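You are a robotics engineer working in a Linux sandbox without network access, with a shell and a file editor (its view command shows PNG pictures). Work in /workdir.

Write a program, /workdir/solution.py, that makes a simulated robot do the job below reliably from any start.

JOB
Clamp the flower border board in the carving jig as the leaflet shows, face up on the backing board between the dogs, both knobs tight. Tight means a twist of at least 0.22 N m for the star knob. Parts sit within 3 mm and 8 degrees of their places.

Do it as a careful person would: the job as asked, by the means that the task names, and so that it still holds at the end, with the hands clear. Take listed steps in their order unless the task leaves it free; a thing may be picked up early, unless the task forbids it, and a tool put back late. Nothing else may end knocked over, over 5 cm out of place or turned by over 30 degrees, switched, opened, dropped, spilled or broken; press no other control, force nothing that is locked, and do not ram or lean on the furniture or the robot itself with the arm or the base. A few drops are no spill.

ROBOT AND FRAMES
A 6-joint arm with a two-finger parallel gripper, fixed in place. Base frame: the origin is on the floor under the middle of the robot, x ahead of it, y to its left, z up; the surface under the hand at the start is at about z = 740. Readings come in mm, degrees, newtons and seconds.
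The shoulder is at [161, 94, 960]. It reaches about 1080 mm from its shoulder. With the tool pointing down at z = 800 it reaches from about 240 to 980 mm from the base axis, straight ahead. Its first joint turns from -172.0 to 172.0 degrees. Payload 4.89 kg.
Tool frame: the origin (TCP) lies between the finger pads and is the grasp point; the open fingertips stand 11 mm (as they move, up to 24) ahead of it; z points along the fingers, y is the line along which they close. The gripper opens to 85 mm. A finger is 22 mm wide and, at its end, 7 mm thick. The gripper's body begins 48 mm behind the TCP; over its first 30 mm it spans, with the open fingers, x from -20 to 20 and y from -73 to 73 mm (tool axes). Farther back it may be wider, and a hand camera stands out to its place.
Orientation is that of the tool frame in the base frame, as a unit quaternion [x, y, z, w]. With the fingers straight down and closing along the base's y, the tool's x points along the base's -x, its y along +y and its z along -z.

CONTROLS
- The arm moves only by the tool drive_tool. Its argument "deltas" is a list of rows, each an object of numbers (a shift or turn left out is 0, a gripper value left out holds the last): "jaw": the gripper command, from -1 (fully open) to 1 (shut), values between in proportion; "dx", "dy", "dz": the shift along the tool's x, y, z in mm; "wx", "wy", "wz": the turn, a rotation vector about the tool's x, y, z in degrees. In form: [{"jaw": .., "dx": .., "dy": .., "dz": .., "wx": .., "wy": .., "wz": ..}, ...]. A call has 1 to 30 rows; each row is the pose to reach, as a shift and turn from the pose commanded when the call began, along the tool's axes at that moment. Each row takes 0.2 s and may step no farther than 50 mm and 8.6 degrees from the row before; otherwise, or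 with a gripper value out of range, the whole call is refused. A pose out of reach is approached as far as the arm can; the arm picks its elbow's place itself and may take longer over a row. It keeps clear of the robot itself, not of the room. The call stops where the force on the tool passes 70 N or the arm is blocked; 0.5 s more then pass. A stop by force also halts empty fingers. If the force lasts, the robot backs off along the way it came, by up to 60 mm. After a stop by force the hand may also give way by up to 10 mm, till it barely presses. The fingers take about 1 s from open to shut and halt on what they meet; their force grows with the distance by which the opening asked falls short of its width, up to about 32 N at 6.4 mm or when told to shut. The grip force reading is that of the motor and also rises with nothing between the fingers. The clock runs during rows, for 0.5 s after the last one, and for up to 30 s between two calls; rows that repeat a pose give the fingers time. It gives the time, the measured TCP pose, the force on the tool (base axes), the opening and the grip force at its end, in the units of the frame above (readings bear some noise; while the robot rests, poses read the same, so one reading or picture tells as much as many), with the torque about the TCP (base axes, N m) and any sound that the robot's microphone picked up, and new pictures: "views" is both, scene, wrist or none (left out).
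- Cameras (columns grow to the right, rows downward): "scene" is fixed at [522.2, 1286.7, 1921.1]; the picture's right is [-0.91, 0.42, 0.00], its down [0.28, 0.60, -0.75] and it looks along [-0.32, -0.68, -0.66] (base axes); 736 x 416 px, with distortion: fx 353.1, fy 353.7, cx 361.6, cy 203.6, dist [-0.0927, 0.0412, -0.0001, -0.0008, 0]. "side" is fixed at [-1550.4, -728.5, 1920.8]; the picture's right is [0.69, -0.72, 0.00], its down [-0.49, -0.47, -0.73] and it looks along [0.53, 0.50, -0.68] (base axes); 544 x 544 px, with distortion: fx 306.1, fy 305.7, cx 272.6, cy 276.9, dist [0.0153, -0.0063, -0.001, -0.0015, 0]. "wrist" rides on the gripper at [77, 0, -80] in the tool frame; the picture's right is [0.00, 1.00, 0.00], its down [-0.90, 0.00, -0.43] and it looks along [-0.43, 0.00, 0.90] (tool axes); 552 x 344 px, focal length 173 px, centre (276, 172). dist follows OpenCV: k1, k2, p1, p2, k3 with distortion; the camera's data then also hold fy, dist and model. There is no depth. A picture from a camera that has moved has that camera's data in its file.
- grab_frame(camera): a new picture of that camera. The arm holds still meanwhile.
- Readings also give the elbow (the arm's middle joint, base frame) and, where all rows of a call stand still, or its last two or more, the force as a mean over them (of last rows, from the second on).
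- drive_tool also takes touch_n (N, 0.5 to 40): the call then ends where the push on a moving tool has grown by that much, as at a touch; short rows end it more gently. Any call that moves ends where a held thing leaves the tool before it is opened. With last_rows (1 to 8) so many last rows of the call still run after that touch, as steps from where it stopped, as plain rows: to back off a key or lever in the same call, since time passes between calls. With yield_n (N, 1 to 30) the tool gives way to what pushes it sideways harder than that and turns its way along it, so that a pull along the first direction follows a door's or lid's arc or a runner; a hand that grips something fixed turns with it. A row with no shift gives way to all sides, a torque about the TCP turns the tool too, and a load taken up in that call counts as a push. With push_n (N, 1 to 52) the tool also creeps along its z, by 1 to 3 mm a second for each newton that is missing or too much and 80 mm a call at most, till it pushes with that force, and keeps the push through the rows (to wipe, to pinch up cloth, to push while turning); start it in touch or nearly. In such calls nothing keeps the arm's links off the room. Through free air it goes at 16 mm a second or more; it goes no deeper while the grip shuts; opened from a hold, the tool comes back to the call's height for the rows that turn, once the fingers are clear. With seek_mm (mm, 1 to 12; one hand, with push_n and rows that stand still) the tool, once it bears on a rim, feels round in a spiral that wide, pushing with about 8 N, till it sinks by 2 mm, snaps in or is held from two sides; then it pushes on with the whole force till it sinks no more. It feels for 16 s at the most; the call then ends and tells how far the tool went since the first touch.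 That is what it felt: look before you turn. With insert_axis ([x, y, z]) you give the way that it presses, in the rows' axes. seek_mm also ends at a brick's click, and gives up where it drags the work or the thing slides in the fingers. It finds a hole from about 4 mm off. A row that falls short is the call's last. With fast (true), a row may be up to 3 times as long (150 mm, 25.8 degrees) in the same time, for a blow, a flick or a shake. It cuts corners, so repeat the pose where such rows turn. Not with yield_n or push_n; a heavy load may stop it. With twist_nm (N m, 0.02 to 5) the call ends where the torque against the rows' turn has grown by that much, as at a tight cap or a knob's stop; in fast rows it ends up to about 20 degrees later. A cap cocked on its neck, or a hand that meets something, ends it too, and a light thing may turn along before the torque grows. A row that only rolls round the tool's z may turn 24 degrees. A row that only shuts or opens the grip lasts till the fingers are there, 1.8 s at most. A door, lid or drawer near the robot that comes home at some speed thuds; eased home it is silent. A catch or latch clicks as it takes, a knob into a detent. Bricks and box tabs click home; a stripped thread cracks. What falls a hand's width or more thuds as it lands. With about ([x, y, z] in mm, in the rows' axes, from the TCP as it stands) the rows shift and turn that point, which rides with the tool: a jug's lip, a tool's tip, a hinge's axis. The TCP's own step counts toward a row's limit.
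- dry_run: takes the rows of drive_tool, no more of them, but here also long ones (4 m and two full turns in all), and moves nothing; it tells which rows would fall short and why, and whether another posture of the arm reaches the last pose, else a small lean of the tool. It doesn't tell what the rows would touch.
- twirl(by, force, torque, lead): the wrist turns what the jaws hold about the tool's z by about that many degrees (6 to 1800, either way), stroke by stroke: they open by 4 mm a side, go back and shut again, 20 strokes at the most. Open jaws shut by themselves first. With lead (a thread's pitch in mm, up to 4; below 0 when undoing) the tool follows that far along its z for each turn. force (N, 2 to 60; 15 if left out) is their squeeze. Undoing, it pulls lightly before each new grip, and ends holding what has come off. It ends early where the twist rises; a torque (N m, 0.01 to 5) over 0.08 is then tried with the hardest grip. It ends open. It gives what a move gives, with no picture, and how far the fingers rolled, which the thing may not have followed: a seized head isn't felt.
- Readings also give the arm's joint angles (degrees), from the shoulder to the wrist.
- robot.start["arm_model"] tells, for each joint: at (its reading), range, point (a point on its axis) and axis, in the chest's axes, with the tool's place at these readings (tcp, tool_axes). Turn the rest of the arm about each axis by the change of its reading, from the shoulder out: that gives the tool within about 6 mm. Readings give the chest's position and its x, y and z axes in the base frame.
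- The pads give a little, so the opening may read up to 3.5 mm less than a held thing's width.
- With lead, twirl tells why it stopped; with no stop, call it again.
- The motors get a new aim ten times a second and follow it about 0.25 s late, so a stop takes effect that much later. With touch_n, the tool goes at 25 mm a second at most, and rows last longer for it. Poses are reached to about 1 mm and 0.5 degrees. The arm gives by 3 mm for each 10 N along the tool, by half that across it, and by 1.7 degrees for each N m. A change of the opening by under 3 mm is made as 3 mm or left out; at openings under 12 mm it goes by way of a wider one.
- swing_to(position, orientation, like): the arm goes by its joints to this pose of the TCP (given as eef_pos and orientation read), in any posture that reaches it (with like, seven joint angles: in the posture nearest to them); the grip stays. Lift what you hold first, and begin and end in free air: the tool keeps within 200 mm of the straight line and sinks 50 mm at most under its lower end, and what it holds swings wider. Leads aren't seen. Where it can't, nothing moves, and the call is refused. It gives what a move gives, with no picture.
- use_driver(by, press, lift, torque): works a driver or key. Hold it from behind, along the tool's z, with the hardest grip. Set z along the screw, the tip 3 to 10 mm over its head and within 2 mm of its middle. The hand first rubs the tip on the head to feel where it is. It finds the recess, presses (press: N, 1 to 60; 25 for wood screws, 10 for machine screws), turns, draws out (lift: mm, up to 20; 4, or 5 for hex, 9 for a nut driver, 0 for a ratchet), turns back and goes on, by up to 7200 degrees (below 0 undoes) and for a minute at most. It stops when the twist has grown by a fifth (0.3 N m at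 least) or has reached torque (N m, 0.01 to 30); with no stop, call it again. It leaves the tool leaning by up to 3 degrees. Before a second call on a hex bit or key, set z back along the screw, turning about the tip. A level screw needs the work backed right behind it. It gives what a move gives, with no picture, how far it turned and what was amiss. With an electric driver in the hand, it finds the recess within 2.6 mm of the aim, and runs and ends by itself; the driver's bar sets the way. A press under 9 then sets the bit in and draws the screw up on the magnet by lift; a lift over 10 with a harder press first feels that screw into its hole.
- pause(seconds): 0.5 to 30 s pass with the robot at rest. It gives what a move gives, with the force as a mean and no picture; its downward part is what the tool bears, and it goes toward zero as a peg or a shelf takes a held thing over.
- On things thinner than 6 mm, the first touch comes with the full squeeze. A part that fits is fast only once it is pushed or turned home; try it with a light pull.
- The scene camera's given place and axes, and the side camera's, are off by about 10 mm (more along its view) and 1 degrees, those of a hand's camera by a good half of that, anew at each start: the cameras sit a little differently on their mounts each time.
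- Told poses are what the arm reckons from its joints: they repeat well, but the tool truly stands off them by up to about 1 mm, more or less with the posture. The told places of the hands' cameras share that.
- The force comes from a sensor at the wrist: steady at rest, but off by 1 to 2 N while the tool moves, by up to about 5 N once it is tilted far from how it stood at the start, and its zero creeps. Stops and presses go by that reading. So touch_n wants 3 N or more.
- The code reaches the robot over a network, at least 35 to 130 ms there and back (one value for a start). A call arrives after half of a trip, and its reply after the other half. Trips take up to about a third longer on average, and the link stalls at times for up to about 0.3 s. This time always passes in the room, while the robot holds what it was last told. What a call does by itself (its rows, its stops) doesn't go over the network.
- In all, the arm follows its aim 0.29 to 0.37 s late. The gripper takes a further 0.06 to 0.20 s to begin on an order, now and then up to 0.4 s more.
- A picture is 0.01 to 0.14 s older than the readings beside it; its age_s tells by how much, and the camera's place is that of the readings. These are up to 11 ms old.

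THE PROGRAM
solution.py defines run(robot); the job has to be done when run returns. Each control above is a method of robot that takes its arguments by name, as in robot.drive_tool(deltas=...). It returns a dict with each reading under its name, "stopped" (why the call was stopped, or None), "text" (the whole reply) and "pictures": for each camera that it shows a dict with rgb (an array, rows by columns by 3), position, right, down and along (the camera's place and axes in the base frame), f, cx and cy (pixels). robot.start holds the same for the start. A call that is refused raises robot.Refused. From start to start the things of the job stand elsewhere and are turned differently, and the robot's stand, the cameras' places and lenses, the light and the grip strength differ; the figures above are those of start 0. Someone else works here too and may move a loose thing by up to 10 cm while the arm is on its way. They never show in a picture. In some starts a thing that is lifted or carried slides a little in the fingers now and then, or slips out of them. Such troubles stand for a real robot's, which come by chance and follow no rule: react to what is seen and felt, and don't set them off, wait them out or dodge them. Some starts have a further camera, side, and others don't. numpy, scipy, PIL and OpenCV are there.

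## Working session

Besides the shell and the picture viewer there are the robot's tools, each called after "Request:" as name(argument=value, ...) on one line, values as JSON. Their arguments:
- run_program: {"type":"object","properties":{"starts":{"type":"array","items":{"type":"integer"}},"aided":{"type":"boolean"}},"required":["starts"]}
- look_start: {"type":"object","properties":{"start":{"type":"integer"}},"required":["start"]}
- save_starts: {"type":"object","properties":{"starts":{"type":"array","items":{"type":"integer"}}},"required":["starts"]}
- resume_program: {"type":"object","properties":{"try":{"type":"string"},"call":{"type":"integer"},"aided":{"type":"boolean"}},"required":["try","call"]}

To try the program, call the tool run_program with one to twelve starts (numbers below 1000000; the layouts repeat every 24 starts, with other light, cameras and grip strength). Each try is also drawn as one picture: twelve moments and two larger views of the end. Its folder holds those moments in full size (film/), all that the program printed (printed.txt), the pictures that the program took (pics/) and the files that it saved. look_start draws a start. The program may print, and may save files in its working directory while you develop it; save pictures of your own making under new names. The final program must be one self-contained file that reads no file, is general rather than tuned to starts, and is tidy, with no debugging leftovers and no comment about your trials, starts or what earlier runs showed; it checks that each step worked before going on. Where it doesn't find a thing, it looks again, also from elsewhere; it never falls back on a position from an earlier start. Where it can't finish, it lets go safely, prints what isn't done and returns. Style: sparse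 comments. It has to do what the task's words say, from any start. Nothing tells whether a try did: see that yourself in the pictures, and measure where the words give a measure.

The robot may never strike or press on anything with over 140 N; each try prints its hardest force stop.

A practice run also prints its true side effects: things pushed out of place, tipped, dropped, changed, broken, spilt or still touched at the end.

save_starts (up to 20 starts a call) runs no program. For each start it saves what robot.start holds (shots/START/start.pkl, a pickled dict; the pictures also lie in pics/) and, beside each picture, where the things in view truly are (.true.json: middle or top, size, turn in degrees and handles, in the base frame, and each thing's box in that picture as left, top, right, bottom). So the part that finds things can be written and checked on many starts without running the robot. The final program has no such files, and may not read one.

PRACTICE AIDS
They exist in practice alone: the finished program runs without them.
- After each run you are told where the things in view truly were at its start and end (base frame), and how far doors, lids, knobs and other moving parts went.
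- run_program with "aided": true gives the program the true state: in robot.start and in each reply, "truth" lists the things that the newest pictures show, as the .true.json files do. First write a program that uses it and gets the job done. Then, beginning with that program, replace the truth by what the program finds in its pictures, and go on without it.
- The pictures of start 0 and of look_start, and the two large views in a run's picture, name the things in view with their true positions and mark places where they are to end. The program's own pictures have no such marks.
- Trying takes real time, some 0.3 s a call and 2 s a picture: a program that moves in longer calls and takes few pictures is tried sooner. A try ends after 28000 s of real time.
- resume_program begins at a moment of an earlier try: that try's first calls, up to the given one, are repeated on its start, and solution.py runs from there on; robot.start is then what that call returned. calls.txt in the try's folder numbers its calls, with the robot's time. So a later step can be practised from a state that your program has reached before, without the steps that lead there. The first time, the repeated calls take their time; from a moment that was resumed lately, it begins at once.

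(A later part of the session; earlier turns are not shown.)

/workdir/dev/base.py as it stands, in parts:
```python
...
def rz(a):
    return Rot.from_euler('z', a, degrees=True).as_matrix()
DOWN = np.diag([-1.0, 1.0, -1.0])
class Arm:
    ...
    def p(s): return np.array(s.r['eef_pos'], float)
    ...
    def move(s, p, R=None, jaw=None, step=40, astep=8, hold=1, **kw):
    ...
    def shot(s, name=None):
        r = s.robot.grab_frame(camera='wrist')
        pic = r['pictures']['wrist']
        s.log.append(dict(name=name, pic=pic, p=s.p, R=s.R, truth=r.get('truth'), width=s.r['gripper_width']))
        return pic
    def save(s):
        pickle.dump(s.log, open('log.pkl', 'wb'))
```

```bash
cd /workdir; cat runs/007_start12/printed.txt | cut -c1-400 | sed 's/stopped in row [0-9]*: the force on the tool changed.*/TOUCH/' | head -64
```

```text
ins t 13.9 [65.2 40.8 31.1] [0.1 0.2 0. ] F [-0.4, -0.2, 1.0] [0.09, -0.03, 0.0] w 23.9 43.7 ["TOUCH
ins t 28.3 [ 65.2 -41.2  31.6] [0.  0.1 0. ] F [0.2, -0.4, 0.5] [0.06, 0.02, 0.0] w 23.9 44.4 ["TOUCH
ins t 42.1 [-65.   40.7  51. ] [-0.1 -0.2  0. ] F [-0.8, 0.6, 2.8] [0.03, 0.02, 0.0] w 23.9 43.7 ["TOUCH
seek t 47.6 [-64.2  40.9  31.5] [ 0.5  0.9 -0.1] F [0.4, -0.7, 0.8] [0.03, 0.0, 0.01] w 23.9 43.4 ['mean force: [-0.23, 0.54, 7.24]', 'the tool went since the first touch: [0.2, 0.6, -19.7]', 'stopped in row 3: it sank and bears again, or is held from two sides; the commanded pose is now the measured one']
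ins t 63.5 [-65.1 -41.4  31. ] [-0.1  0.1  0. ] F [0.2, 0.1, -0.1] [0.02, 0.0, 0.0] w 23.9 43.3 ["TOUCH
down t 72.5 [ 68.  170.6  -3.9] [  0.1  -0.  -88. ] F [0.1, 0.4, 0.6] [-0.06, 0.02, 0.01] w 76.3 0.0 []
grip t 74.7 [ 68.1 170.7  -3.7] [  0.1  -0.  -88.1] F [1.0, -0.1, 0.6] [0.02, 0.19, -0.02] w 56.0 42.8 ['mean force: [0.27, 0.26, 0.9]']
      [ 67.9 169.4 100. ] -137.0 0 {'foot_top_z': [857.0, 874.0]}
over t 79.4 [ 0.2  0.5 62.1] [ -0.3  -0.3 -90. ] F [0.5, -0.3, -0.8] [0.06, 0.07, 0.01] w 56.0 43.2 []
      [-0.7  0.4 48. ] -136.0 0 {'foot_top_z': [805.0, 823.0]}
set t 82.6 [ 0.5 -0.4 22.1] [  0.    0.1 -90. ] F [-0.5, -0.3, 0.3] [0.0, -0.11, -0.01] w 56.0 42.7 ["TOUCH
      [-0.7 -1.   8. ] -135.0 0 {'foot_top_z': [766.0, 782.0]}
      [ 0.  -0.3  8. ] -135.0 0 {'foot_top_z': [766.0, 782.0]}
down t 90.9 [-163.1  145.9   -3.5] [  -0.6   -0.2 -130.9] F [0.5, -0.3, 0.6] [0.05, 0.08, 0.0] w 76.0 0.1 []
grip t 93.0 [-163.1  146.    -3.4] [  -0.6   -0.2 -130.9] F [0.4, -0.6, 0.2] [0.08, 0.07, 0.01] w 56.0 42.7 ['mean force: [0.11, -0.26, 1.0]']
      [-163.3  146.1  102. ] 86.0 1 {'foot_top_z': [857.0, 879.0]}
over t 97.9 [-1.2 -0.1 62.2] [  0.2   0.5 -89.9] F [0.2, 0.2, -1.3] [-0.03, 0.03, 0.01] w 56.0 42.5 []
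      [-2.1 -1.  49. ] 45.0 1 {'foot_top_z': [804.0, 827.0]}
set t 100.4 [ 0.6 -0.3 38.9] [ -0.   -0.7 -89.9] F [-0.4, -0.5, -1.5] [0.06, -0.06, 0.01] w 56.0 43.1 ["TOUCH
      [ 0.  -0.3 26. ] 45.0 1 {'foot_top_z': [782.0, 803.0]}
      [ 0.  -0.3 26. ] 45.0 0 {'foot_top_z': [782.0, 802.0]}
down t 109.5 [-254.1 -203.9    0.6] [-0.1  0.  -5.1] F [-0.5, -0.7, 0.8] [0.09, -0.07, 0.01] w 50.4 0.0 []
grip t 111.0 [-254.1 -203.9    0.7] [-0.1  0.  -5.1] F [-0.1, -0.7, 1.0] [0.08, -0.03, 0.01] w 28.1 43.7 ['mean force: [-0.16, -0.48, 0.92]']
      [-254.5 -203.9   96. ] -40.0 0 {'foot_top_z': [853.0, 870.0]}
over t 117.8 [-118.1   -0.3  100. ] [ -0.1   0.  -90. ] F [0.0, -0.1, -0.2] [0.0, 0.01, 0.01] w 28.1 43.3 []
      [-118.1   -1.    81. ] 45.0 0 {'foot_top_z': [839.0, 855.0]}
set t 121.0 [-118.3    0.    62.6] [ -0.1   0.  -90. ] F [0.5, -0.4, 1.0] [0.06, 0.09, 0.02] w 28.1 43.6 ["TOUCH
      [-118.1    0.4   44. ] 45.0 0 {'foot_top_z': [802.0, 818.0]}
      [-118.1    0.4   44. ] 45.0 0 {'foot_top_z': [802.0, 818.0]}
down t 129.2 [-279.3  -63.1    0.4] [ -0.4   0.2 -42.1] F [0.7, -0.4, 0.2] [0.06, 0.1, 0.0] w 49.7 0.0 []
grip t 130.9 [-279.5  -63.1    0.5] [ -0.4   0.2 -42.1] F [0.9, -0.8, 0.4] [0.11, 0.13, 0.01] w 28.1 43.9 ['mean force: [0.74, -0.66, 0.45]']
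      [-280.7  -60.4   96. ] 177.0 1 {'foot_top_z': [853.0, 870.0]}
over t 137.8 [117.8  -0.4 100.1] [  0.    0.1 -90. ] F [0.3, -0.5, 0.1] [0.06, 0.05, 0.02] w 28.1 44.1 []
      [116.7  -1.   82. ] -135.0 0 {'foot_top_z': [839.0, 856.0]}
set t 140.9 [118.2  -0.3  62.4] [  0.    0.1 -90. ] F [-0.1, 0.3, 1.0] [-0.05, -0.04, 0.01] w 28.1 44.0 ["TOUCH
      [117.4  -0.3  44. ] -135.0 0 {'foot_top_z': [802.0, 818.0]}
      [117.4  -0.3  44. ] -135.0 0 {'foot_top_z': [802.0, 818.0]}
down t 149.4 [-215.1  -30.9    4.5] [ -0.2  -0.1 -66.1] F [-0.2, 0.0, 0.5] [-0.01, -0.02, 0.02] w 55.6 0.0 []
grip t 150.9 [-215.1  -30.9    4.6] [ -0.   -0.1 -66. ] F [-0.1, -0.7, 0.5] [0.08, -0.02, 0.02] w 34.4 43.2 ['mean force: [0.04, -0.3, 0.56]']
      [-214.2  -32.1   95. ] 51.0 0 {'foot_top_z': [850.0, 872.0]}
over t 156.3 [-118.8    0.4  103.9] [ -0.4   0.  -90.3] F [0.4, 0.3, 0.1] [-0.05, 0.07, 0.02] w 34.4 43.7 []
      [-118.8   -0.3   85. ] 75.0 0 {'foot_top_z': [839.0, 862.0]}
set t 158.3 [-117.8    0.4   89.9] [ -0.1  -0.2 -89.8] F [0.4, -0.3, 0.0] [0.05, 0.02, 0.04] w 34.4 43.8 ["TOUCH
      [-118.1    0.4   70. ] 75.0 0 {'foot_top_z': [825.0, 847.0]}
twirl t 179.6 [-117.3    0.4   88.9] [ 0.1 -0.2 90.2] F [-0.3, -0.4, -0.2] [0.05, -0.03, 0.01] w 51.7 0.1 ['mean force: [0.09, -0.28, -0.23]', 'fingers rolled: 360.0', 'strokes: 3']
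      [-118.1    0.4   69. ] 75.0 0 {'foot_top_z': [824.0, 846.0]}
twirl t 211.9 [-117.6    0.2   88.4] [ 0.   0.1 90.2] F [0.2, 0.5, 0.0] [-0.07, 0.04, 0.01] w 51.7 0.1 ['mean force: [0.01, -0.04, -0.34]', 'fingers rolled: 360.0', 'strokes: 3']
      [-118.1    0.4   68. ] 75.0 0 {'foot_top_z': [823.0, 845.0]}
twirl t 242.5 [-117.8    0.3   87.9] [ 0.3  0.4 89.7] F [-0.4, -0.3, 0.1] [0.04, -0.06, 0.01] w 51.7 0.0 ['mean force: [-0.3, -0.33, -0.01]', 'fingers rolled: 360.0', 'strokes: 3']
      [-118.1    0.4   67. ] 75.0 0 {'foot_top_z': [822.0, 844.0]}
      [-118.1    0.4   67. ] 75.0 0 {'foot_top_z': [822.0, 844.0]}
down t 253.1 [-172.4 -132.8    4.1] [ -0.2  -0.1 -61.1] F [0.3, 0.1, 0.0] [-0.02, 0.03, 0.02] w 56.3 0.1 []
grip t 254.6 [-172.3 -132.9    4.3] [ -0.2  -0.1 -61.1] F [0.4, -0.4, 0.2] [0.07, 0.05, 0.02] w 34.4 43.8 ['mean force: [0.12, -0.12, 0.34]']
      [-172.5 -133.2   95. ] -13.0 0 {'foot_top_z': [850.0, 872.0]}
over t 260.8 [117.6  -0.2 103.5] [  0.2   0.1 -90. ] F [-0.2, 0.2, 0.7] [-0.04, -0.02, 0.02] w 34.4 43.7 []
      [117.4  -0.3  84. ] 16.0 1 {'foot_top_z': [839.0, 861.0]}
set t 262.4 [117.9   0.2  97.3] [  0.2   0.1 -90. ] F [0.0, -0.1, 0.1] [0.06, -0.02, -0.01] w 34.4 43.9 ["TOUCH
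      [117.4  -0.3  78. ] 16.0 1 {'foot_top_z': [833.0, 855.0]}
twirl t 283.7 [118.6   0.2  96.3] [-0.   0.3 89.9] F [0.9, 0.3, 0.1] [-0.05, 0.13, 0.01] w 51.7 0.0 ['mean force: [0.61, -0.05, 0.13]', 'fingers rolled: 360.0', 'strokes: 3']
      [118.1   0.4  70. ] 15.0 0 {'foot_top_z': [825.0, 847.0]}
twirl t 315.7 [118.1   1.2  95.5] [-0.3  0.8 89.8] F [0.0, 0.5, -0.3] [-0.07, -0.01, 0.01] w 51.7 0.1 ['mean force: [-0.05, 0.22, -0.23]', 'fingers rolled: 360.0', 'strokes: 3']
      [118.1   0.4  69. ] 15.0 0 {'foot_top_z': [824.0, 846.0]}
twirl t 346.6 [118.    0.7  95.2] [-1.2  0.5 89.2] F [-0.4, 0.1, 0.2] [-0.01, -0.05, 0.02] w 51.7 0.1 ['mean force: [-0.28, -0.01, -0.01]', 'fingers rolled: 360.0', 'strokes: 3']
      [118.1   0.4  67. ] 15.0 0 {'foot_top_z': [822.0, 844.0]}
```

```bash
cd /workdir; tail -4 runs/007_start12/calls.txt; cat dev/base.py > solution.py; cat >> solution.py <<'EOF'

def run(robot):
    a = Arm(robot)
    a.r = robot.pause(seconds=0.5)
    J = rz(45); o = np.array([751,-46.75,766]) + J @ [-218, 10, 0]
    W = lambda x, y, z: o + J @ np.array([x, y, z], float)
    R = J @ rz(-90) @ DOWN
    def st(tag):
        r = a.r
        print(tag, 't', r['t'], ((a.p - o) @ J).round(1), Rot.from_matrix(R.T @ a.R).as_rotvec(degrees=True).round(1), 'F', r['ft_force'], r['ft_torque'], 'w', r['gripper_width'], r['grasp_force'], r['joint angles'][-1],
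           [l[:250] for l in a.r['text'].split('\n') if not l.startswith(('t:','eef','orien','ft_','gripper_w','grasp_f','joint','elbow','chest','mean f'))])
    def tr(name):
        a.shot(name)
        for t in a.log[-1]['truth']:
            if t['name'] == name and np.linalg.norm(np.array(t['centre'])[:2]-a.p[:2])<30: print('     ', ((np.array(t['centre']) - o) @ J).round(1), t['yaw'], t['tilt'], {k:v for k,v in t.items() if k not in ('name','centre','yaw','tilt','size')})
    jaw = lambda w: 1 - w / 42.5
    def grip(j): a.r = robot.drive_tool(deltas=[dict(jaw=j)])
    R0 = J @ DOWN
    a.move(W(118, 0, 134), R0, jaw=jaw(52)); a.move(W(118, 0, 86), R0, step=10, touch_n=5); st('down')
    for i in range(2):
        a.r = robot.twirl(by=1800, force=20, torque=0.3, lead=1.25); st('twirl'); tr('star knob')
        if a.r['fingers rolled'] < 1700: break
    print(a.r.keys())
    grip(1); st('grip')
    for i in range(6):
        a.r = robot.drive_tool(deltas=[dict(wz=1)]*4); st('turn'); tr('star knob')
    grip(jaw(52)); st('open'); tr('star knob')
    a.move(W(118, 0, 134)); a.move(W(-118, 0, 134), rz(0) @ R0); a.move(W(-118, 0, 86), R0, step=10, touch_n=5); st('down')
    a.move(a.p, rz(-90) @ R0); a.move(a.p, rz(-30) @ R0)
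    for k in range(14):
        grip(1); st('grip')
        a.r = robot.drive_tool(deltas=[dict(wz=20*(i+1), dz=1.25*20*(i+1)/360) for i in range(9)], twist_nm=0.1); st('stroke'); tr('star knob')
        if a.r['stopped']: break
        grip(jaw(50))
        a.r = robot.drive_tool(deltas=[dict(wz=-20*(i+1)) for i in range(9)])
    for i in range(8):
        a.r = robot.drive_tool(deltas=[dict(wz=3)]*4); st('turn'); tr('star knob')
        if abs(a.r['ft_torque'][2]) > .4: break
    grip(jaw(52)); a.move(W(-118, 0, 134)); tr('star knob')
    a.save()
EOF
```

```text
138 346.6 s twirl
139 346.7 s grab_frame
140 352.2 s drive_tool
141 352.4 s grab_frame
```

Request:
resume_program(try="runs/007_start12", call=141, aided=true)

```text
start 12: the program ran to its end; ended at 584 s after 114 calls; force stops 0; side effects: none; picture: runs/008_start12/film.png
truly, at the start (base frame, mm): pale backing board middle [517.0, -25.0, 748.0], turned -137.0 degrees; flower border board middle [371.0, -206.0, 750.0], turned 86.0 degrees; bench dog middle [694.0, 11.0, 771.0], turned 45.0 degrees; bench dog middle [732.0, -28.0, 771.0], turned 45.0 degrees; bench dog middle [770.0, -66.0, 771.0], turned 45.0 degrees; bench dog middle [808.0, -104.0, 771.0], turned 45.0 degrees; clamp bar middle [554.0, -518.0, 748.0], turned -40.0 degrees; clamp bar middle [436.0, -436.0, 748.0], turned 177.0 degrees; star knob middle [460.0, -368.0, 751.0], turned 51.0 degrees; star knob middle [562.0, -410.0, 751.0], turned -14.0 degrees; short petal middle [268.0, -614.0, 748.0], turned -143.0 degrees; long petal middle [314.0, -660.0, 748.0], turned 57.0 degrees; long petal middle [208.0, -675.0, 748.0], turned -137.0 degrees; short petal middle [360.0, -706.0, 748.0], turned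 -124.0 degrees; short petal middle [254.0, -721.0, 748.0], turned 50.0 degrees
truly, at the end (base frame, mm): pale backing board middle [590.0, -194.0, 774.0], turned -135.0 degrees; flower border board middle [590.0, -194.0, 792.0], turned 45.0 degrees; bench dog middle [606.0, -119.0, 771.0], turned 45.0 degrees; bench dog middle [665.0, -177.0, 771.0], turned 46.0 degrees; bench dog middle [515.0, -210.0, 771.0], turned 46.0 degrees; bench dog middle [573.0, -269.0, 771.0], turned 45.0 degrees; clamp bar middle [506.0, -277.0, 810.0], turned 45.0 degrees; clamp bar middle [673.0, -111.0, 810.0], turned -135.0 degrees; star knob middle [506.0, -277.0, 833.0], turned 75.0 degrees; star knob middle [673.0, -110.0, 830.0], turned -31.0 degrees; carving jig leaflet middle [804.0, -379.0, 873.0], turned -135.0 degrees; short petal middle [268.0, -614.0, 748.0], turned -143.0 degrees
6, 0.04, 0.01] w 0.0 35.9 -41.5 []
stroke t 512.9 [ 77.4  -0.8 129. ] [ -0.3   0.3 120.3] F [0.7, -0.3, 0.0] [0.04, 0.11, 0.0] w 0.0 35.0 138.9 []
grip t 518.8 [ 77.5  -0.8 128.7] [ -0.   -0.4 -59.9] F [0.3, 0.3, -0.1] [-0.04, 0.05, 0.01] w 0.0 35.4 -41.3 []
stroke t 521.3 [ 77.6  -0.9 128.1] [-1.000e-01  1.000e-01  1.201e+02] F [-0.5, -0.3, 0.3] [0.05, -0.05, 0.0] w 0.0 35.6 138.8 []
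grip t 527.2 [ 77.5  -1.  128.2] [ -0.2  -0.1 -60.1] F [-0.3, 0.0, 0.0] [-0.01, -0.03, 0.01] w 0.0 31.9 -41.5 []
stroke t 529.7 [ 77.5  -0.9 127.6] [-1.000e-01 -1.000e-01  1.201e+02] F [-0.5, 0.0, 0.2] [0.02, -0.07, 0.02] w 0.0 32.1 138.7 []
grip t 535.7 [ 77.5  -0.5 127.5] [  0.2  -0.1 -59.9] F [0.1, -0.3, -0.2] [0.03, 0.03, 0.01] w 0.0 35.7 -41.2 []
stroke t 538.1 [ 77.4  -0.7 127. ] [-1.000e-01 -3.000e-01  1.199e+02] F [-0.1, -0.1, 0.7] [0.02, 0.01, 0.01] w 0.0 36.1 138.8 []
grip t 543.9 [ 77.6  -0.6 127. ] [  0.   -0.3 -60.1] F [-0.5, 0.4, 0.5] [-0.06, -0.05, 0.01] w 0.0 35.7 -41.4 []
stroke t 546.5 [ 77.6  -0.8 126. ] [ -0.3  -0.  120.1] F [-0.9, 0.0, 0.7] [0.0, -0.12, 0.01] w 0.0 35.8 138.8 []
grip t 552.4 [ 77.7  -0.6 126.2] [ -0.1  -0.5 -60.2] F [0.2, 0.0, 1.0] [-0.01, 0.05, 0.0] w 0.0 32.1 -41.5 []
stroke t 554.9 [ 77.6  -0.9 125.8] [ -0.2  -0.2 120.2] F [0.4, -0.2, 0.6] [0.01, 0.08, 0.02] w 0.0 32.4 139.0 []
grip t 560.8 [ 77.7  -0.7 125.7] [  0.3  -0.1 -60.1] F [0.0, 0.2, 0.6] [-0.03, 0.02, 0.0] w 0.0 32.2 -41.3 []
stroke t 563.3 [ 77.7  -0.7 125.1] [  0.    0.  119.9] F [-0.3, 0.3, 1.0] [-0.04, -0.01, 0.0] w 0.0 32.2 138.6 []
turn t 569.0 [ 77.7  -0.3 125. ] [ -0.1  -0.3 -57. ] F [-0.2, 0.1, 0.4] [0.0, -0.02, 0.0] w 50.0 0.0 -38.4 []
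turn t 570.6 [ 77.7  -0.3 125. ] [ -0.2  -0.4 -54.3] F [-0.2, -0.3, 0.6] [0.04, -0.02, 0.02] w 50.0 0.0 -35.6 []
turn t 572.2 [ 77.7  -0.3 125. ] [ -0.1  -0.3 -51.2] F [0.4, -0.5, 0.5] [0.07, 0.06, 0.02] w 50.0 0.1 -32.5 []
turn t 573.7 [ 77.7  -0.3 125. ] [ -0.1  -0.3 -48. ] F [0.2, -0.4, 0.6] [0.05, 0.05, 0.0] w 50.0 0.1 -29.4 []
turn t 575.3 [ 77.8  -0.3 125. ] [ -0.2  -0.4 -45.3] F [0.7, 0.3, 0.6] [-0.05, 0.12, 0.01] w 50.0 0.2 -26.6 []
turn t 576.9 [ 77.8  -0.3 125. ] [ -0.2  -0.4 -42.3] F [-0.1, 0.8, 1.0] [-0.11, -0.01, 0.01] w 50.0 0.0 -23.5 []
turn t 578.4 [ 77.7  -0.2 125. ] [ -0.1  -0.3 -38.9] F [0.3, 0.3, 0.4] [-0.04, 0.05, 0.01] w 50.0 0.1 -20.2 []
turn t 580.0 [ 77.7  -0.2 125. ] [ -0.2  -0.4 -36.2] F [0.2, 0.1, 0.2] [-0.03, 0.03, 0.0] w 50.0 0.2 -17.5 []
      [-118.1    0.4   67. ] 75.0 0 {'foot_top_z': [822.0, 844.0]}
```

```bash
cd /workdir; head -30 runs/008_start12/printed.txt | cut -c1-420
```

```text
down t 357.4 [1.178e+02 1.000e-01 8.600e+01] [  0.4  -0.4 -90.3] F [0.2, 0.2, 0.4] [-0.03, 0.05, 0.02] w 52.4 0.0 -67.9 []
twirl t 427.0 [118.1   0.4  83.4] [  0.6   0.4 129.8] F [-0.5, 0.0, 1.1] [-0.01, -0.05, 0.0] w 51.7 0.1 152.1 ['fingers rolled: 1120.0', 'strokes: 7']
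      [118.1   0.4  64. ] -25.0 0 {'foot_top_z': [819.0, 841.0]}
dict_keys(['stopped', 'text', 't', 'eef_pos', 'orientation', 'ft_force', 'mean force', 'ft_torque', 'gripper_width', 'grasp_force', 'joint angles', 'elbow', 'chest position', 'chest axes', 'fingers rolled', 'strokes', 'truth', 'pictures'])
grip t 428.5 [118.1   0.4  83.5] [  0.6   0.4 129.8] F [-0.5, 0.5, 1.2] [-0.04, -0.05, -0.01] w 34.4 43.8 152.1 []
turn t 430.0 [118.1   0.4  83.5] [  0.6   0.4 130.8] F [-0.4, 0.6, 0.3] [-0.1, -0.04, 0.03] w 34.4 44.5 153.0 []
      [118.1   0.4  64. ] -26.0 0 {'foot_top_z': [819.0, 841.0]}
turn t 431.6 [118.1   0.4  83.5] [  0.6   0.4 131.7] F [-0.7, 0.5, 0.6] [-0.08, -0.08, 0.04] w 34.4 43.3 154.0 []
      [118.1   0.4  64. ] -27.0 0 {'foot_top_z': [819.0, 841.0]}
turn t 433.1 [118.1   0.4  83.5] [  0.6   0.4 132.7] F [-0.5, 0.6, 0.0] [-0.1, -0.04, 0.03] w 34.4 43.7 154.9 []
      [118.1   0.4  64. ] -28.0 0 {'foot_top_z': [819.0, 841.0]}
turn t 434.7 [118.1   0.4  83.5] [  0.6   0.4 133.6] F [0.0, 0.1, 0.4] [-0.02, 0.03, 0.04] w 34.4 43.7 155.9 []
      [118.1   0.4  64. ] -29.0 0 {'foot_top_z': [819.0, 841.0]}
turn t 436.3 [118.1   0.4  83.4] [  0.6   0.4 134.7] F [-0.6, 0.6, -0.1] [-0.11, -0.08, 0.01] w 34.4 43.7 156.9 []
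      [118.1   0.4  64. ] -30.0 0 {'foot_top_z': [819.0, 841.0]}
turn t 437.8 [118.1   0.4  83.4] [  0.7   0.5 135.5] F [-0.5, 0.5, 0.2] [-0.1, -0.07, 0.03] w 34.4 43.7 157.8 []
      [118.1   0.4  64. ] -31.0 0 {'foot_top_z': [819.0, 841.0]}
open t 439.2 [118.1   0.4  83.5] [  0.7   0.5 135.5] F [-0.6, 0.5, 0.1] [-0.1, -0.07, 0.0] w 52.4 0.0 157.8 []
      [118.1   0.4  64. ] -31.0 0 {'foot_top_z': [819.0, 841.0]}
down t 442.7 [ 77.4  -0.4 133.9] [  1.1   0.9 156.9] F [0.2, 0.7, 0.9] [-0.09, 0.05, 0.01] w 52.4 0.0 175.4 ['out of reach, approached as far as the arm can: row 1 (row 1: joint 6 at its end (1 is at the shoulder); short by 7.0 mm and 5.0 degrees)']
grip t 451.8 [ 77.8  -0.7 133.2] [ -0.1  -0.2 -59.9] F [-0.2, -0.4, 0.5] [0.06, 0.0, 0.0] w 0.0 34.9 -41.3 []
stroke t 454.3 [ 77.9  -0.9 133.2] [ -0.3  -0.3 120.3] F [-0.2, -0.2, -0.1] [0.04, -0.01, 0.01] w 0.0 35.6 139.0 []
grip t 460.0 [ 78.1  -0.8 133.3] [ -0.3  -0.1 -60.1] F [0.2, -0.2, 0.1] [0.02, 0.04, 0.02] w 0.0 35.2 -41.5 []
stroke t 462.6 [ 77.   -0.9 132.5] [-1.000e-01 -3.000e-01  1.201e+02] F [0.6, -0.2, 0.7] [0.02, 0.09, 0.0] w 0.0 35.2 138.8 []
grip t 468.5 [ 77.3  -0.7 132.5] [  0.   -0.3 -60.2] F [0.6, -0.1, -0.1] [0.02, 0.11, 0.01] w 0.0 33.4 -41.5 []
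stroke t 471.0 [ 77.5  -0.8 131.4] [-2.000e-01 -1.000e-01  1.203e+02] F [1.0, 0.5, 0.6] [-0.08, 0.14, 0.0] w 0.0 33.1 139.0 []
grip t 477.0 [ 77.6  -0.8 131.5] [ -0.   -0.1 -60.3] F [-0.4, -0.1, -0.1] [0.0, -0.05, 0.0] w 0.0 35.6 -41.6 []
stroke t 479.5 [ 77.5  -0.8 131.2] [-1.000e-01 -1.000e-01  1.199e+02] F [0.0, 0.2, 0.0] [-0.03, 0.0, 0.0] w 0.0 35.8 138.7 []
grip t 485.3 [ 77.6  -0.5 131.2] [ -0.3  -0.4 -60.2] F [-0.5, 0.3, 0.0] [-0.04, -0.07, 0.02] w 0.0 35.4 -41.5 []
stroke t 487.9 [ 77.7  -1.1 130.4] [ -0.4   0.  119.9] F [-0.1, 0.8, 0.0] [-0.13, 0.01, 0.0] w 0.0 35.5 138.6 []
```

```bash
cd /workdir; grep -n "439.2\|440\." runs/008_start12/calls.txt; python3 - <<'EOF'
s=open('solution.py').read()
i=s.index("    R0 = J @ DOWN")
s=s[:i]+'''    R0 = J @ DOWN
    a.r = robot.twirl(by=1800, force=20, torque=0.3, lead=1.0); st('twirl'); tr('star knob')
    print(a.r['text'])
    grip(1); st('grip')
    for i in range(6):
        a.r = robot.drive_tool(deltas=[dict(wz=0.7)]*4); st('turn'); tr('star knob')
        if abs(a.r['ft_torque'][2]) > .38: break
    grip(jaw(52)); st('open'); tr('star knob')
    a.move(W(118, 0, 134))
    while a.r['joint angles'][-1] > 0: a.r = robot.drive_tool(deltas=[dict(wz=-20*(i+1)) for i in range(3)])
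    a.move(W(-118, 0, 134), R0); a.move(W(-118, 0, 86), R0, step=10, touch_n=5); st('down')
    for k in range(14):
        grip(1)
        a.r = robot.drive_tool(deltas=[dict(wz=20*(i+1), dz=20*(i+1)/360) for i in range(9)], twist_nm=0.1); st('stroke'); tr('star knob')
        if a.r['stopped']: break
        grip(jaw(50))
        a.r = robot.drive_tool(deltas=[dict(wz=-20*(i+1)) for i in range(9)])
    for i in range(20):
        a.r = robot.drive_tool(deltas=[dict(wz=3)]*4); st('turn'); tr('star knob')
        if abs(a.r['ft_torque'][2]) > .4: break
    grip(jaw(52)); a.move(W(-118, 0, 134)); tr('star knob')
    a.save()
'''
open('solution.py','w').write(s)
EOF
```

```text
160:160 439.2 s drive_tool
162:162 440.6 s drive_tool
```

Request:
resume_program(try="runs/008_start12", call=160, aided=true)

```text
start 12: the program ran to its end; ended at 550 s after 56 calls; force stops 0; side effects: none; picture: runs/009_start12/film.png
truly, at the start (base frame, mm): pale backing board middle [517.0, -25.0, 748.0], turned -137.0 degrees; flower border board middle [371.0, -206.0, 750.0], turned 86.0 degrees; bench dog middle [694.0, 11.0, 771.0], turned 45.0 degrees; bench dog middle [732.0, -28.0, 771.0], turned 45.0 degrees; bench dog middle [770.0, -66.0, 771.0], turned 45.0 degrees; bench dog middle [808.0, -104.0, 771.0], turned 45.0 degrees; clamp bar middle [554.0, -518.0, 748.0], turned -40.0 degrees; clamp bar middle [436.0, -436.0, 748.0], turned 177.0 degrees; star knob middle [460.0, -368.0, 751.0], turned 51.0 degrees; star knob middle [562.0, -410.0, 751.0], turned -14.0 degrees; short petal middle [268.0, -614.0, 748.0], turned -143.0 degrees; long petal middle [314.0, -660.0, 748.0], turned 57.0 degrees; long petal middle [208.0, -675.0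, 748.0], turned -137.0 degrees; short petal middle [360.0, -706.0, 748.0], turned -124.0 degrees; short petal middle [254.0, -721.0, 748.0], turned 50.0 degrees
truly, at the end (base frame, mm): pale backing board middle [590.0, -194.0, 774.0], turned -135.0 degrees; flower border board middle [590.0, -194.0, 792.0], turned 45.0 degrees; bench dog middle [606.0, -119.0, 771.0], turned 45.0 degrees; bench dog middle [665.0, -177.0, 771.0], turned 46.0 degrees; bench dog middle [515.0, -210.0, 771.0], turned 46.0 degrees; bench dog middle [573.0, -269.0, 771.0], turned 45.0 degrees; clamp bar middle [506.0, -277.0, 810.0], turned 45.0 degrees; clamp bar middle [673.0, -111.0, 810.0], turned -135.0 degrees; star knob middle [506.0, -277.0, 829.0], turned 67.0 degrees; star knob middle [673.0, -110.0, 829.0], turned 151.0 degrees; carving jig leaflet middle [804.0, -379.0, 873.0], turned -135.0 degrees; short petal middle [268.0, -614.0, 748.0], turned -143.0 degrees
8.1   0.4  63. ] 151.0 0 {'foot_top_z': [818.0, 840.0]}
open t 483.6 [117.6   0.7  84. ] [ -0.1   0.8 -45.3] F [-0.1, 0.6, 0.7] [-0.1, 0.01, 0.02] w 52.4 0.0 -23.0 []
      [118.1   0.4  63. ] 151.0 0 {'foot_top_z': [818.0, 840.0]}
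down t 489.9 [-117.6   -0.4   85.7] [ -0.1   0.  -90. ] F [-0.4, 0.2, 1.0] [-0.02, -0.04, 0.03] w 52.4 0.0 -91.7 []
stroke t 494.6 [-117.6    0.2   85.1] [-0.  -0.1 89.9] F [-2.9, 3.1, 0.6] [-0.01, 0.08, 0.04] w 34.4 44.2 88.3 []
      [-118.1    0.4   66. ] -105.0 0 {'foot_top_z': [821.0, 843.0]}
stroke t 503.7 [-117.1    0.4   84.6] [ 0.  -0.3 89.8] F [0.4, 4.7, 0.2] [-0.12, 0.02, 0.04] w 34.4 43.6 88.4 []
      [-118.1    0.4   65. ] 75.0 0 {'foot_top_z': [820.0, 842.0]}
stroke t 511.9 [-117.5    0.4   83.8] [-0.2 -0.5 89.7] F [-0.6, 5.5, 0.7] [-0.34, -0.17, 0.05] w 34.4 43.8 88.1 []
      [-118.1    0.4   65. ] -105.0 0 {'foot_top_z': [820.0, 842.0]}
stroke t 521.4 [-117.4    0.4   83.9] [-0.2 -0.2 89.9] F [-1.2, 5.5, 0.1] [-0.25, -0.2, 0.04] w 34.4 43.6 88.4 []
      [-118.1    0.4   64. ] 75.0 0 {'foot_top_z': [819.0, 841.0]}
stroke t 530.0 [-116.9    0.4   83.2] [-0.2 -0.2 90. ] F [-0.4, 4.5, 0.2] [-0.06, 0.01, 0.04] w 34.4 44.0 88.5 []
      [-118.1    0.4   64. ] -105.0 0 {'foot_top_z': [819.0, 841.0]}
stroke t 539.1 [-117.2    0.4   82.8] [ 0.1 -0.  84.4] F [2.2, -0.8, -0.5] [-0.63, -0.36, -0.03] w 34.4 43.4 82.9 ['stopped in row 9: the torque grew by the amount asked; the commanded pose is now the measured one']
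      [-118.1    0.4   63. ] 81.0 0 {'foot_top_z': [818.0, 840.0]}
turn t 540.6 [-117.1    0.4   82.6] [ 0.2 -0.1 86.8] F [0.0, 0.3, 3.4] [0.6, 0.61, 0.06] w 34.4 43.4 85.4 []
      [-118.1    0.4   63. ] 78.0 0 {'foot_top_z': [818.0, 840.0]}
turn t 542.2 [-117.1    0.4   82.5] [ 0.2 -0.1 89.7] F [2.6, -3.6, 0.6] [0.31, -0.23, 0.17] w 34.4 43.8 88.3 []
      [-118.1    0.4   63. ] 75.0 0 {'foot_top_z': [818.0, 840.0]}
turn t 543.8 [-117.1    0.4   82.4] [ 0.2 -0.1 92.4] F [2.0, -2.6, 0.1] [0.66, 0.23, 0.32] w 34.4 43.5 90.9 []
      [-118.1    0.4   63. ] 73.0 0 {'foot_top_z': [818.0, 840.0]}
turn t 545.3 [-117.3    0.4   82.1] [ 0.1 -0.  95.5] F [0.8, -1.3, 0.4] [-0.55, -0.51, 0.15] w 34.4 43.3 94.0 []
      [-118.1    0.4   63. ] 70.0 0 {'foot_top_z': [818.0, 840.0]}
turn t 546.9 [-117.3    0.3   82.1] [ 0.2  0.1 98.1] F [-1.9, 2.1, 2.5] [0.32, 0.47, 0.57] w 34.4 43.8 96.6 []
      [-118.1    0.4   63. ] 68.0 0 {'foot_top_z': [818.0, 840.0]}
      [-118.1    0.4   63. ] 67.0 0 {'foot_top_z': [818.0, 840.0]}
```

```bash
cd /workdir; cat runs/009_start12/printed.txt | cut -c1-330 | sed "s/{'foot_top_z.*//" | head -48
```

```text
twirl t 476.1 [117.6   1.   83.7] [ -0.2   0.7 -47.7] F [-0.6, 0.9, 0.2] [-0.13, -0.08, 0.01] w 51.7 0.0 -25.4 ['fingers rolled: 171.0', 'strokes: 4', 'stopped: the twist at the wrist rose to the torque asked for']
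      [118.1   0.4  63. ] 151.0 0 
t: 476.1
eef_pos: [672.2, -110.0, 849.7]
orientation: [-0.024, 1.0, 0.004, -0.005]
ft_force: [-0.6, 0.9, 0.2]
mean force: [-0.37, 0.74, -0.01]
ft_torque: [-0.13, -0.08, 0.01]
gripper_width: 51.7
grasp_force: 0.0
joint angles: [-22.7, 28.3, 0.0, 99.6, 127.1, 89.8, -25.4]
elbow: [249.0, -71.0, 1334.0]
chest position: [-0.0, 0.0, 960.0]
chest axes: [[1.0, 0.0, 0.0], [0.0, 1.0, 0.0], [0.0, 0.0, 1.0]]
fingers rolled: 171.0
strokes: 4
stopped: the twist at the wrist rose to the torque asked for
grip t 477.6 [117.5   0.6  84. ] [ -0.2   0.7 -47.4] F [-1.8, 1.8, 2.5] [0.1, 0.31, 0.03] w 34.7 43.8 -25.1 []
turn t 479.1 [117.6   0.7  84. ] [ -0.1   0.6 -47.1] F [0.3, 0.1, 1.0] [0.26, 0.53, 0.16] w 34.4 43.6 -24.7 []
      [118.1   0.4  63. ] 151.0 0 
turn t 480.7 [117.6   0.7  84. ] [ -0.    0.5 -46.7] F [-1.8, 1.3, 0.6] [-0.21, -0.2, 0.1] w 34.4 43.5 -24.4 []
      [118.1   0.4  63. ] 151.0 0 
turn t 482.3 [117.6   0.7  84. ] [ -0.1   0.7 -46. ] F [-0.2, 2.1, -0.1] [-0.43, -0.27, 0.51] w 34.4 44.3 -23.7 []
      [118.1   0.4  63. ] 151.0 0 
open t 483.6 [117.6   0.7  84. ] [ -0.1   0.8 -45.3] F [-0.1, 0.6, 0.7] [-0.1, 0.01, 0.02] w 52.4 0.0 -23.0 []
      [118.1   0.4  63. ] 151.0 0 
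down t 489.9 [-117.6   -0.4   85.7] [ -0.1   0.  -90. ] F [-0.4, 0.2, 1.0] [-0.02, -0.04, 0.03] w 52.4 0.0 -91.7 []
stroke t 494.6 [-117.6    0.2   85.1] [-0.  -0.1 89.9] F [-2.9, 3.1, 0.6] [-0.01, 0.08, 0.04] w 34.4 44.2 88.3 []
      [-118.1    0.4   66. ] -105.0 0 
stroke t 503.7 [-117.1    0.4   84.6] [ 0.  -0.3 89.8] F [0.4, 4.7, 0.2] [-0.12, 0.02, 0.04] w 34.4 43.6 88.4 []
      [-118.1    0.4   65. ] 75.0 0 
stroke t 511.9 [-117.5    0.4   83.8] [-0.2 -0.5 89.7] F [-0.6, 5.5, 0.7] [-0.34, -0.17, 0.05] w 34.4 43.8 88.1 []
      [-118.1    0.4   65. ] -105.0 0 
stroke t 521.4 [-117.4    0.4   83.9] [-0.2 -0.2 89.9] F [-1.2, 5.5, 0.1] [-0.25, -0.2, 0.04] w 34.4 43.6 88.4 []
      [-118.1    0.4   64. ] 75.0 0 
stroke t 530.0 [-116.9    0.4   83.2] [-0.2 -0.2 90. ] F [-0.4, 4.5, 0.2] [-0.06, 0.01, 0.04] w 34.4 44.0 88.5 []
      [-118.1    0.4   64. ] -105.0 0 
stroke t 539.1 [-117.2    0.4   82.8] [ 0.1 -0.  84.4] F [2.2, -0.8, -0.5] [-0.63, -0.36, -0.03] w 34.4 43.4 82.9 ['stopped in row 9: the torque grew by the amount asked; the commanded pose is now the measured one']
      [-118.1    0.4   63. ] 81.0 0 
turn t 540.6 [-117.1    0.4   82.6] [ 0.2 -0.1 86.8] F [0.0, 0.3, 3.4] [0.6, 0.61, 0.06] w 34.4 43.4 85.4 []
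      [-118.1    0.4   63. ] 78.0 0 
turn t 542.2 [-117.1    0.4   82.5] [ 0.2 -0.1 89.7] F [2.6, -3.6, 0.6] [0.31, -0.23, 0.17] w 34.4 43.8 88.3 []
      [-118.1    0.4   63. ] 75.0 0 
turn t 543.8 [-117.1    0.4   82.4] [ 0.2 -0.1 92.4] F [2.0, -2.6, 0.1] [0.66, 0.23, 0.32] w 34.4 43.5 90.9 []
      [-118.1    0.4   63. ] 73.0 0 
turn t 545.3 [-117.3    0.4   82.1] [ 0.1 -0.  95.5] F [0.8, -1.3, 0.4] [-0.55, -0.51, 0.15] w 34.4 43.3 94.0 []
      [-118.1    0.4   63. ] 70.0 0 
turn t 546.9 [-117.3    0.3   82.1] [ 0.2  0.1 98.1] F [-1.9, 2.1, 2.5] [0.32, 0.47, 0.57] w 34.4 43.8 96.6 []
```

```bash
cd /workdir; grep -n "539\." runs/009_start12/calls.txt; python3 - <<'EOF'
s=open('solution.py').read()
i=s.index("    R0 = J @ DOWN")
s=s[:i]+'''    def meas(tag, n=10):
        T=[]
        for k in range(n):
            a.r = robot.pause(seconds=0.5); T.append(a.r['ft_torque'][2])
        y=[t['yaw'] for t in robot.grab_frame(camera='wrist')['truth'] if t['name']=='star knob' and t['centre'][0]<600]
        print(tag, a.r['joint angles'][-1], y, 'w', a.r['gripper_width'], a.r['grasp_force'], 'mean %.2f sd %.2f' % (np.mean(T), np.std(T)), a.r['mean force'])
    meas('0')
    for i in range(26):
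        a.r = robot.drive_tool(deltas=[dict(wz=2.5)]*2)
        ex=[l[:250] for l in a.r['text'].split('\\n') if not l.startswith(('t:','eef','orien','ft_','gripper_w','grasp_f','joint','elbow','chest','mean f'))]
        if ex: print(ex)
        meas(i, 8)
'''
open('solution.py','w').write(s)
EOF
```

```text
202:202 539.1 s drive_tool
203:203 539.1 s grab_frame
```

Request:
resume_program(try="runs/009_start12", call=202, aided=true)

```text
start 12: the program ran to its end; ended at 808 s after 272 calls; force stops 0; side effects: jg knob1 is still touched; picture: runs/010_start12/film.png
truly, at the start (base frame, mm): pale backing board middle [517.0, -25.0, 748.0], turned -137.0 degrees; flower border board middle [371.0, -206.0, 750.0], turned 86.0 degrees; bench dog middle [694.0, 11.0, 771.0], turned 45.0 degrees; bench dog middle [732.0, -28.0, 771.0], turned 45.0 degrees; bench dog middle [770.0, -66.0, 771.0], turned 45.0 degrees; bench dog middle [808.0, -104.0, 771.0], turned 45.0 degrees; clamp bar middle [554.0, -518.0, 748.0], turned -40.0 degrees; clamp bar middle [436.0, -436.0, 748.0], turned 177.0 degrees; star knob middle [460.0, -368.0, 751.0], turned 51.0 degrees; star knob middle [562.0, -410.0, 751.0], turned -14.0 degrees; short petal middle [268.0, -614.0, 748.0], turned -143.0 degrees; long petal middle [314.0, -660.0, 748.0], turned 57.0 degrees; long petal middle [208.0, -675.0, 748.0], turned -137.0 degrees; short petal middle [360.0, -706.0, 748.0], turned -124.0 degrees; short petal middle [254.0, -721.0, 748.0], turned 50.0 degrees
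truly, at the end (base frame, mm): pale backing board middle [590.0, -195.0, 774.0], turned -135.0 degrees; flower border board middle [591.0, -195.0, 792.0], turned 45.0 degrees; bench dog middle [606.0, -119.0, 771.0], turned 45.0 degrees; bench dog middle [665.0, -177.0, 771.0], turned 46.0 degrees; bench dog middle [515.0, -210.0, 771.0], turned 46.0 degrees; bench dog middle [573.0, -269.0, 771.0], turned 46.0 degrees; clamp bar middle [507.0, -277.0, 810.0], turned 43.0 degrees; clamp bar middle [673.0, -111.0, 810.0], turned -135.0 degrees; star knob middle [506.0, -277.0, 829.0], turned 20.0 degrees; star knob middle [673.0, -110.0, 829.0], turned 151.0 degrees; carving jig leaflet middle [804.0, -379.0, 873.0], turned -135.0 degrees; short petal middle [268.0, -614.0, 748.0], turned -143.0 degrees; long petal middle [314.0, -660.0, 748.0], turned 57.0 degrees
0 82.4 [81.0] w 34.4 43.2 mean 0.08 sd 0.09 [0.25, -0.43, 1.18]
0 84.8 [79.0] w 34.4 43.7 mean 0.07 sd 0.09 [0.57, -0.13, 0.71]
1 87.3 [76.0] w 34.4 43.6 mean 0.02 sd 0.11 [0.47, 0.32, 1.21]
2 89.7 [74.0] w 34.4 44.0 mean 0.09 sd 0.13 [0.1, 0.28, 0.45]
3 92.1 [72.0] w 34.4 43.9 mean 0.10 sd 0.13 [-0.09, 0.43, 0.87]
4 94.7 [69.0] w 34.4 44.2 mean 0.17 sd 0.13 [0.14, 0.21, 0.7]
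5 97.0 [67.0] w 34.4 43.8 mean 0.21 sd 0.16 [0.69, -0.06, 1.02]
6 99.8 [64.0] w 34.4 43.4 mean 0.17 sd 0.11 [0.28, -0.22, -0.59]
7 102.2 [62.0] w 34.4 43.7 mean 0.26 sd 0.13 [0.26, -0.03, 0.92]
8 104.5 [60.0] w 34.4 43.9 mean 0.30 sd 0.14 [-0.05, -0.44, 1.17]
9 107.1 [57.0] w 34.4 43.7 mean 0.38 sd 0.15 [-0.24, -0.92, 1.23]
10 109.6 [55.0] w 34.4 43.9 mean 0.46 sd 0.16 [0.07, 0.34, 1.38]
11 112.0 [52.0] w 34.4 43.3 mean 0.20 sd 0.18 [-0.01, 0.09, 0.95]
12 114.4 [50.0] w 34.4 44.3 mean 0.58 sd 0.22 [-0.12, -0.45, 1.03]
13 116.8 [48.0] w 34.4 43.8 mean 0.49 sd 0.25 [-0.54, -0.18, 1.17]
14 119.2 [45.0] w 34.4 43.7 mean 0.54 sd 0.33 [-0.58, -0.13, 0.64]
15 121.8 [43.0] w 34.7 43.9 mean 0.60 sd 0.19 [0.14, 0.19, 0.59]
16 124.1 [40.0] w 34.7 43.3 mean 0.58 sd 0.30 [-0.41, 0.22, 1.01]
17 126.6 [38.0] w 34.7 43.3 mean 0.49 sd 0.28 [0.12, 0.39, 1.04]
18 129.0 [36.0] w 34.7 44.3 mean 0.71 sd 0.33 [-0.31, -0.41, 1.32]
19 131.7 [33.0] w 34.7 44.0 mean 0.86 sd 0.25 [0.5, -0.17, 1.19]
20 134.1 [31.0] w 34.7 43.6 mean 0.49 sd 0.21 [-0.1, -0.57, 0.95]
21 136.5 [28.0] w 34.7 44.1 mean 0.60 sd 0.22 [0.0, -0.15, 0.94]
22 138.9 [26.0] w 34.7 44.1 mean 0.76 sd 0.21 [0.22, -0.42, 0.54]
23 141.2 [24.0] w 34.7 43.6 mean 0.82 sd 0.26 [0.58, -0.2, 0.72]
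24 143.8 [22.0] w 35.3 43.8 mean 0.92 sd 0.25 [0.35, -0.28, 0.92]
25 146.1 [20.0] w 35.3 43.6 mean 0.83 sd 0.15 [0.04, 0.11, 0.96]
```

```bash
cd /workdir; cat runs/010_start12/printed.txt | cut -c1-250 | head -12
```

```text
0 82.4 [81.0] w 34.4 43.2 mean 0.08 sd 0.09 [0.25, -0.43, 1.18]
0 84.8 [79.0] w 34.4 43.7 mean 0.07 sd 0.09 [0.57, -0.13, 0.71]
1 87.3 [76.0] w 34.4 43.6 mean 0.02 sd 0.11 [0.47, 0.32, 1.21]
2 89.7 [74.0] w 34.4 44.0 mean 0.09 sd 0.13 [0.1, 0.28, 0.45]
3 92.1 [72.0] w 34.4 43.9 mean 0.10 sd 0.13 [-0.09, 0.43, 0.87]
4 94.7 [69.0] w 34.4 44.2 mean 0.17 sd 0.13 [0.14, 0.21, 0.7]
5 97.0 [67.0] w 34.4 43.8 mean 0.21 sd 0.16 [0.69, -0.06, 1.02]
6 99.8 [64.0] w 34.4 43.4 mean 0.17 sd 0.11 [0.28, -0.22, -0.59]
7 102.2 [62.0] w 34.4 43.7 mean 0.26 sd 0.13 [0.26, -0.03, 0.92]
8 104.5 [60.0] w 34.4 43.9 mean 0.30 sd 0.14 [-0.05, -0.44, 1.17]
9 107.1 [57.0] w 34.4 43.7 mean 0.38 sd 0.15 [-0.24, -0.92, 1.23]
10 109.6 [55.0] w 34.4 43.9 mean 0.46 sd 0.16 [0.07, 0.34, 1.38]
```

```bash
cd /workdir; cat > dev/tr.py <<'EOF'
import json,pickle,numpy as np,os
from scipy.spatial.transform import Rotation as Rot
def rz(a): return Rot.from_euler('z', a, degrees=True).as_matrix()
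def start(s):
    d=pickle.load(open(f'/workdir/shots/{s}/start.pkl','rb'));th={}
    for c in ('scene','wrist','side'):
        f=f'/workdir/shots/{s}/pics/000_{c}.true.json'
        if os.path.exists(f):
            for t in json.load(open(f))['things']: th[(t['name'],tuple(t['centre']))]=t
    T=list(th.values());dogs=[t for t in T if t['name']=='bench dog']
    yaw=dogs[0]['yaw'];J=rz(yaw);o=np.mean([t['centre'] for t in dogs],0)+J@[-218,10,-5]
    return d,T,o,yaw
EOF
cat > dev/col.py <<'EOF'
from tr import *
import cv2
out={}
for s in range(24):
    d,T,o,yaw=start(s);p=d['pictures']['wrist'];C=np.array([p['right'],p['down'],p['along']]).T;J=rz(yaw)
    im=p['rgb'].astype(float)
    def col(P):
        q=(np.atleast_2d(P)-p['position'])@C;u=np.round(q[:,:2]/q[:,2:]*p['f']+[p['cx'],p['cy']]).astype(int)
        u=u[(u[:,0]>0)&(u[:,0]<552)&(u[:,1]>0)&(u[:,1]<200)]
        return np.median(im[u[:,1],u[:,0]],0) if len(u)>5 else None
    g=lambda a,b,z:np.array([[x,y,z] for x in np.linspace(-a,a,7) for y in np.linspace(-b,b,7)])
    tab=col(o+(g(150,120,-26)+[-300,150,0])@J.T)
    row={'plate':col(o+g(100,30,0)@J.T)}
    for t in T:
        if t['name'] in('pale backing board','flower border board','clamp bar','star knob'):
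            z=t['size'];c=col(t['centre']+g(z[0]*.3,z[1]*.25,z[2]/2)@rz(t['yaw']).T)
            if c is not None: row[t['name'][:5]]=c
    f=lambda c:np.array([np.log(c[0]/c[1]),np.log(c[1]/c[2]),np.log(c.mean())])
    print(s,tab,f(tab).round(2),' '.join(f'{k}{(f(v)-f(tab)).round(2)}' for k,v in row.items() if v is not None))
EOF
python3 dev/col.py
```

```text
0 [88. 85. 62.] [0.03 0.32 4.36] flowe[0.63 0.15 0.23] clamp[0.54 0.29 0.5 ] star [ 0.06 -0.23 -0.26]
1 [87. 76. 59.] [0.14 0.25 4.3 ] plate[0.14 0.16 0.56] pale [0.03 0.03 0.77] flowe[0.46 0.18 0.01] clamp[0.42 0.33 0.44] star [-0.12 -0.22 -0.22]
2 [81.5 75.5 54. ] [0.08 0.34 4.25] pale [0.18 0.03 0.89] flowe[0.6  0.17 0.14] clamp[0.52 0.29 0.51] star [ 0.04 -0.16 -0.35]
3 [105.  93.  64.] [0.12 0.37 4.47] flowe[0.6  0.23 0.06]
4 [103. 104.  80.] [-0.01  0.26  4.56] flowe[0.66 0.18 0.1 ] clamp[0.58 0.3  0.34] star [ 0.08 -0.22 -0.3 ]
5 [80. 82. 62.] [-0.02  0.28  4.31] plate[0.29 0.17 0.58] pale [0.2  0.05 0.83] flowe[0.66 0.19 0.08] clamp[0.54 0.34 0.48] star [ 0.04 -0.24 -0.39]
6 [94.5 86.  58. ] [0.09 0.39 4.38] plate[0.31 0.14 0.57] pale [0.2  0.05 0.86] flowe[0.65 0.19 0.25] clamp[0.6  0.34 0.36] star [ 0.05 -0.25 -0.54]
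7 [108. 100.  77.] [0.08 0.26 4.55] plate[0.21 0.1  0.44] pale [0.13 0.08 0.69] flowe[0.52 0.14 0.06] clamp[0.47 0.31 0.34] star [-0.03 -0.19 -0.48]
8 [90.5 85.5 64.5] [0.06 0.28 4.38] flowe[ 0.61  0.24 -0.04]
9 [66. 62. 49.] [0.06 0.24 4.08] plate[0.26 0.17 0.63] pale [0.17 0.09 0.89] flowe[0.62 0.25 0.15] clamp[ 0.6   0.48 -0.28] star [ 0.   -0.17 -0.68]
10 [80. 79. 58.] [0.01 0.31 4.28] flowe[0.61 0.2  0.01] clamp[0.57 0.28 0.4 ] star [ 0.04 -0.21 -0.34]
11 [87.  91.  71.5] [-0.04  0.24  4.42] flowe[0.68 0.18 0.06]
12 [88.5 86.5 67.5] [0.02 0.25 4.39] pale [0.21 0.07 0.78] flowe[0.63 0.18 0.1 ] clamp[0.55 0.34 0.44] star [ 0.06 -0.19 -0.34]
13 [74.5 70.  54. ] [0.06 0.26 4.19] plate[0.24 0.14 0.57] pale [0.16 0.07 0.84] flowe[0.6  0.14 0.1 ] clamp[0.54 0.32 0.34] star [-0.04 -0.2  -0.29]
14 [76.  77.5 63. ] [-0.02  0.21  4.28] plate[0.26 0.17 0.52] pale [0.18 0.1  0.78] flowe[ 0.59  0.22 -0.05] clamp[0.54 0.35 0.47] star [-0.02 -0.21 -0.32]
15 [78. 79. 60.] [-0.01  0.28  4.28] plate[0.3  0.19 0.51] pale [0.24 0.07 0.81] flowe[0.66 0.22 0.11] clamp[0.61 0.36 0.51] star [ 0.07 -0.17 -0.38]
16 [87. 83. 59.] [0.05 0.34 4.34] plate[0.25 0.15 0.6 ] pale [0.16 0.04 0.85] flowe[0.58 0.17 0.06] clamp[0.5  0.35 0.57] star [ 0.01 -0.22 -0.21]
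17 [89. 77. 53.] [0.14 0.37 4.29] plate[0.26 0.15 0.52] pale [0.16 0.06 0.84] flowe[0.6  0.24 0.05] clamp[0.57 0.37 0.4 ] star [ 0.14 -0.03 -0.41]
18 [87. 81. 58.] [0.07 0.33 4.32] flowe[0.6  0.19 0.18] clamp[0.52 0.27 0.43]
19 [90. 89. 63.] [0.01 0.35 4.39] plate[0.32 0.15 0.51] pale [0.2  0.05 0.91] flowe[0.67 0.22 0.19] clamp[0.58 0.37 0.42] star [ 0.1  -0.14 -0.65]
20 [99. 94. 71.] [0.05 0.28 4.48] plate[0.26 0.12 0.49] pale [0.2  0.06 0.75] flowe[0.59 0.19 0.1 ] clamp[0.59 0.26 0.28] star [ 0.05 -0.19 -0.41]
21 [74. 69. 49.] [0.07 0.34 4.16] plate[0.28 0.11 0.54] pale [0.2  0.03 0.89] flowe[0.64 0.2  0.15] clamp[0.58 0.32 0.31] star [ 0.01 -0.18 -0.35]
22 [95.  91.5 68.5] [0.04 0.29 4.44] flowe[0.64 0.18 0.02] clamp[0.53 0.29 0.33] star [ 0.04 -0.18 -0.37]
23 [86.5 74.5 56. ] [0.15 0.29 4.28] plate[0.18 0.19 0.48] pale [0.1  0.04 0.85] flowe[0.58 0.25 0.09] clamp[ 0.4   0.31 -0.13] star [-0.1  -0.14 -0.67]
```

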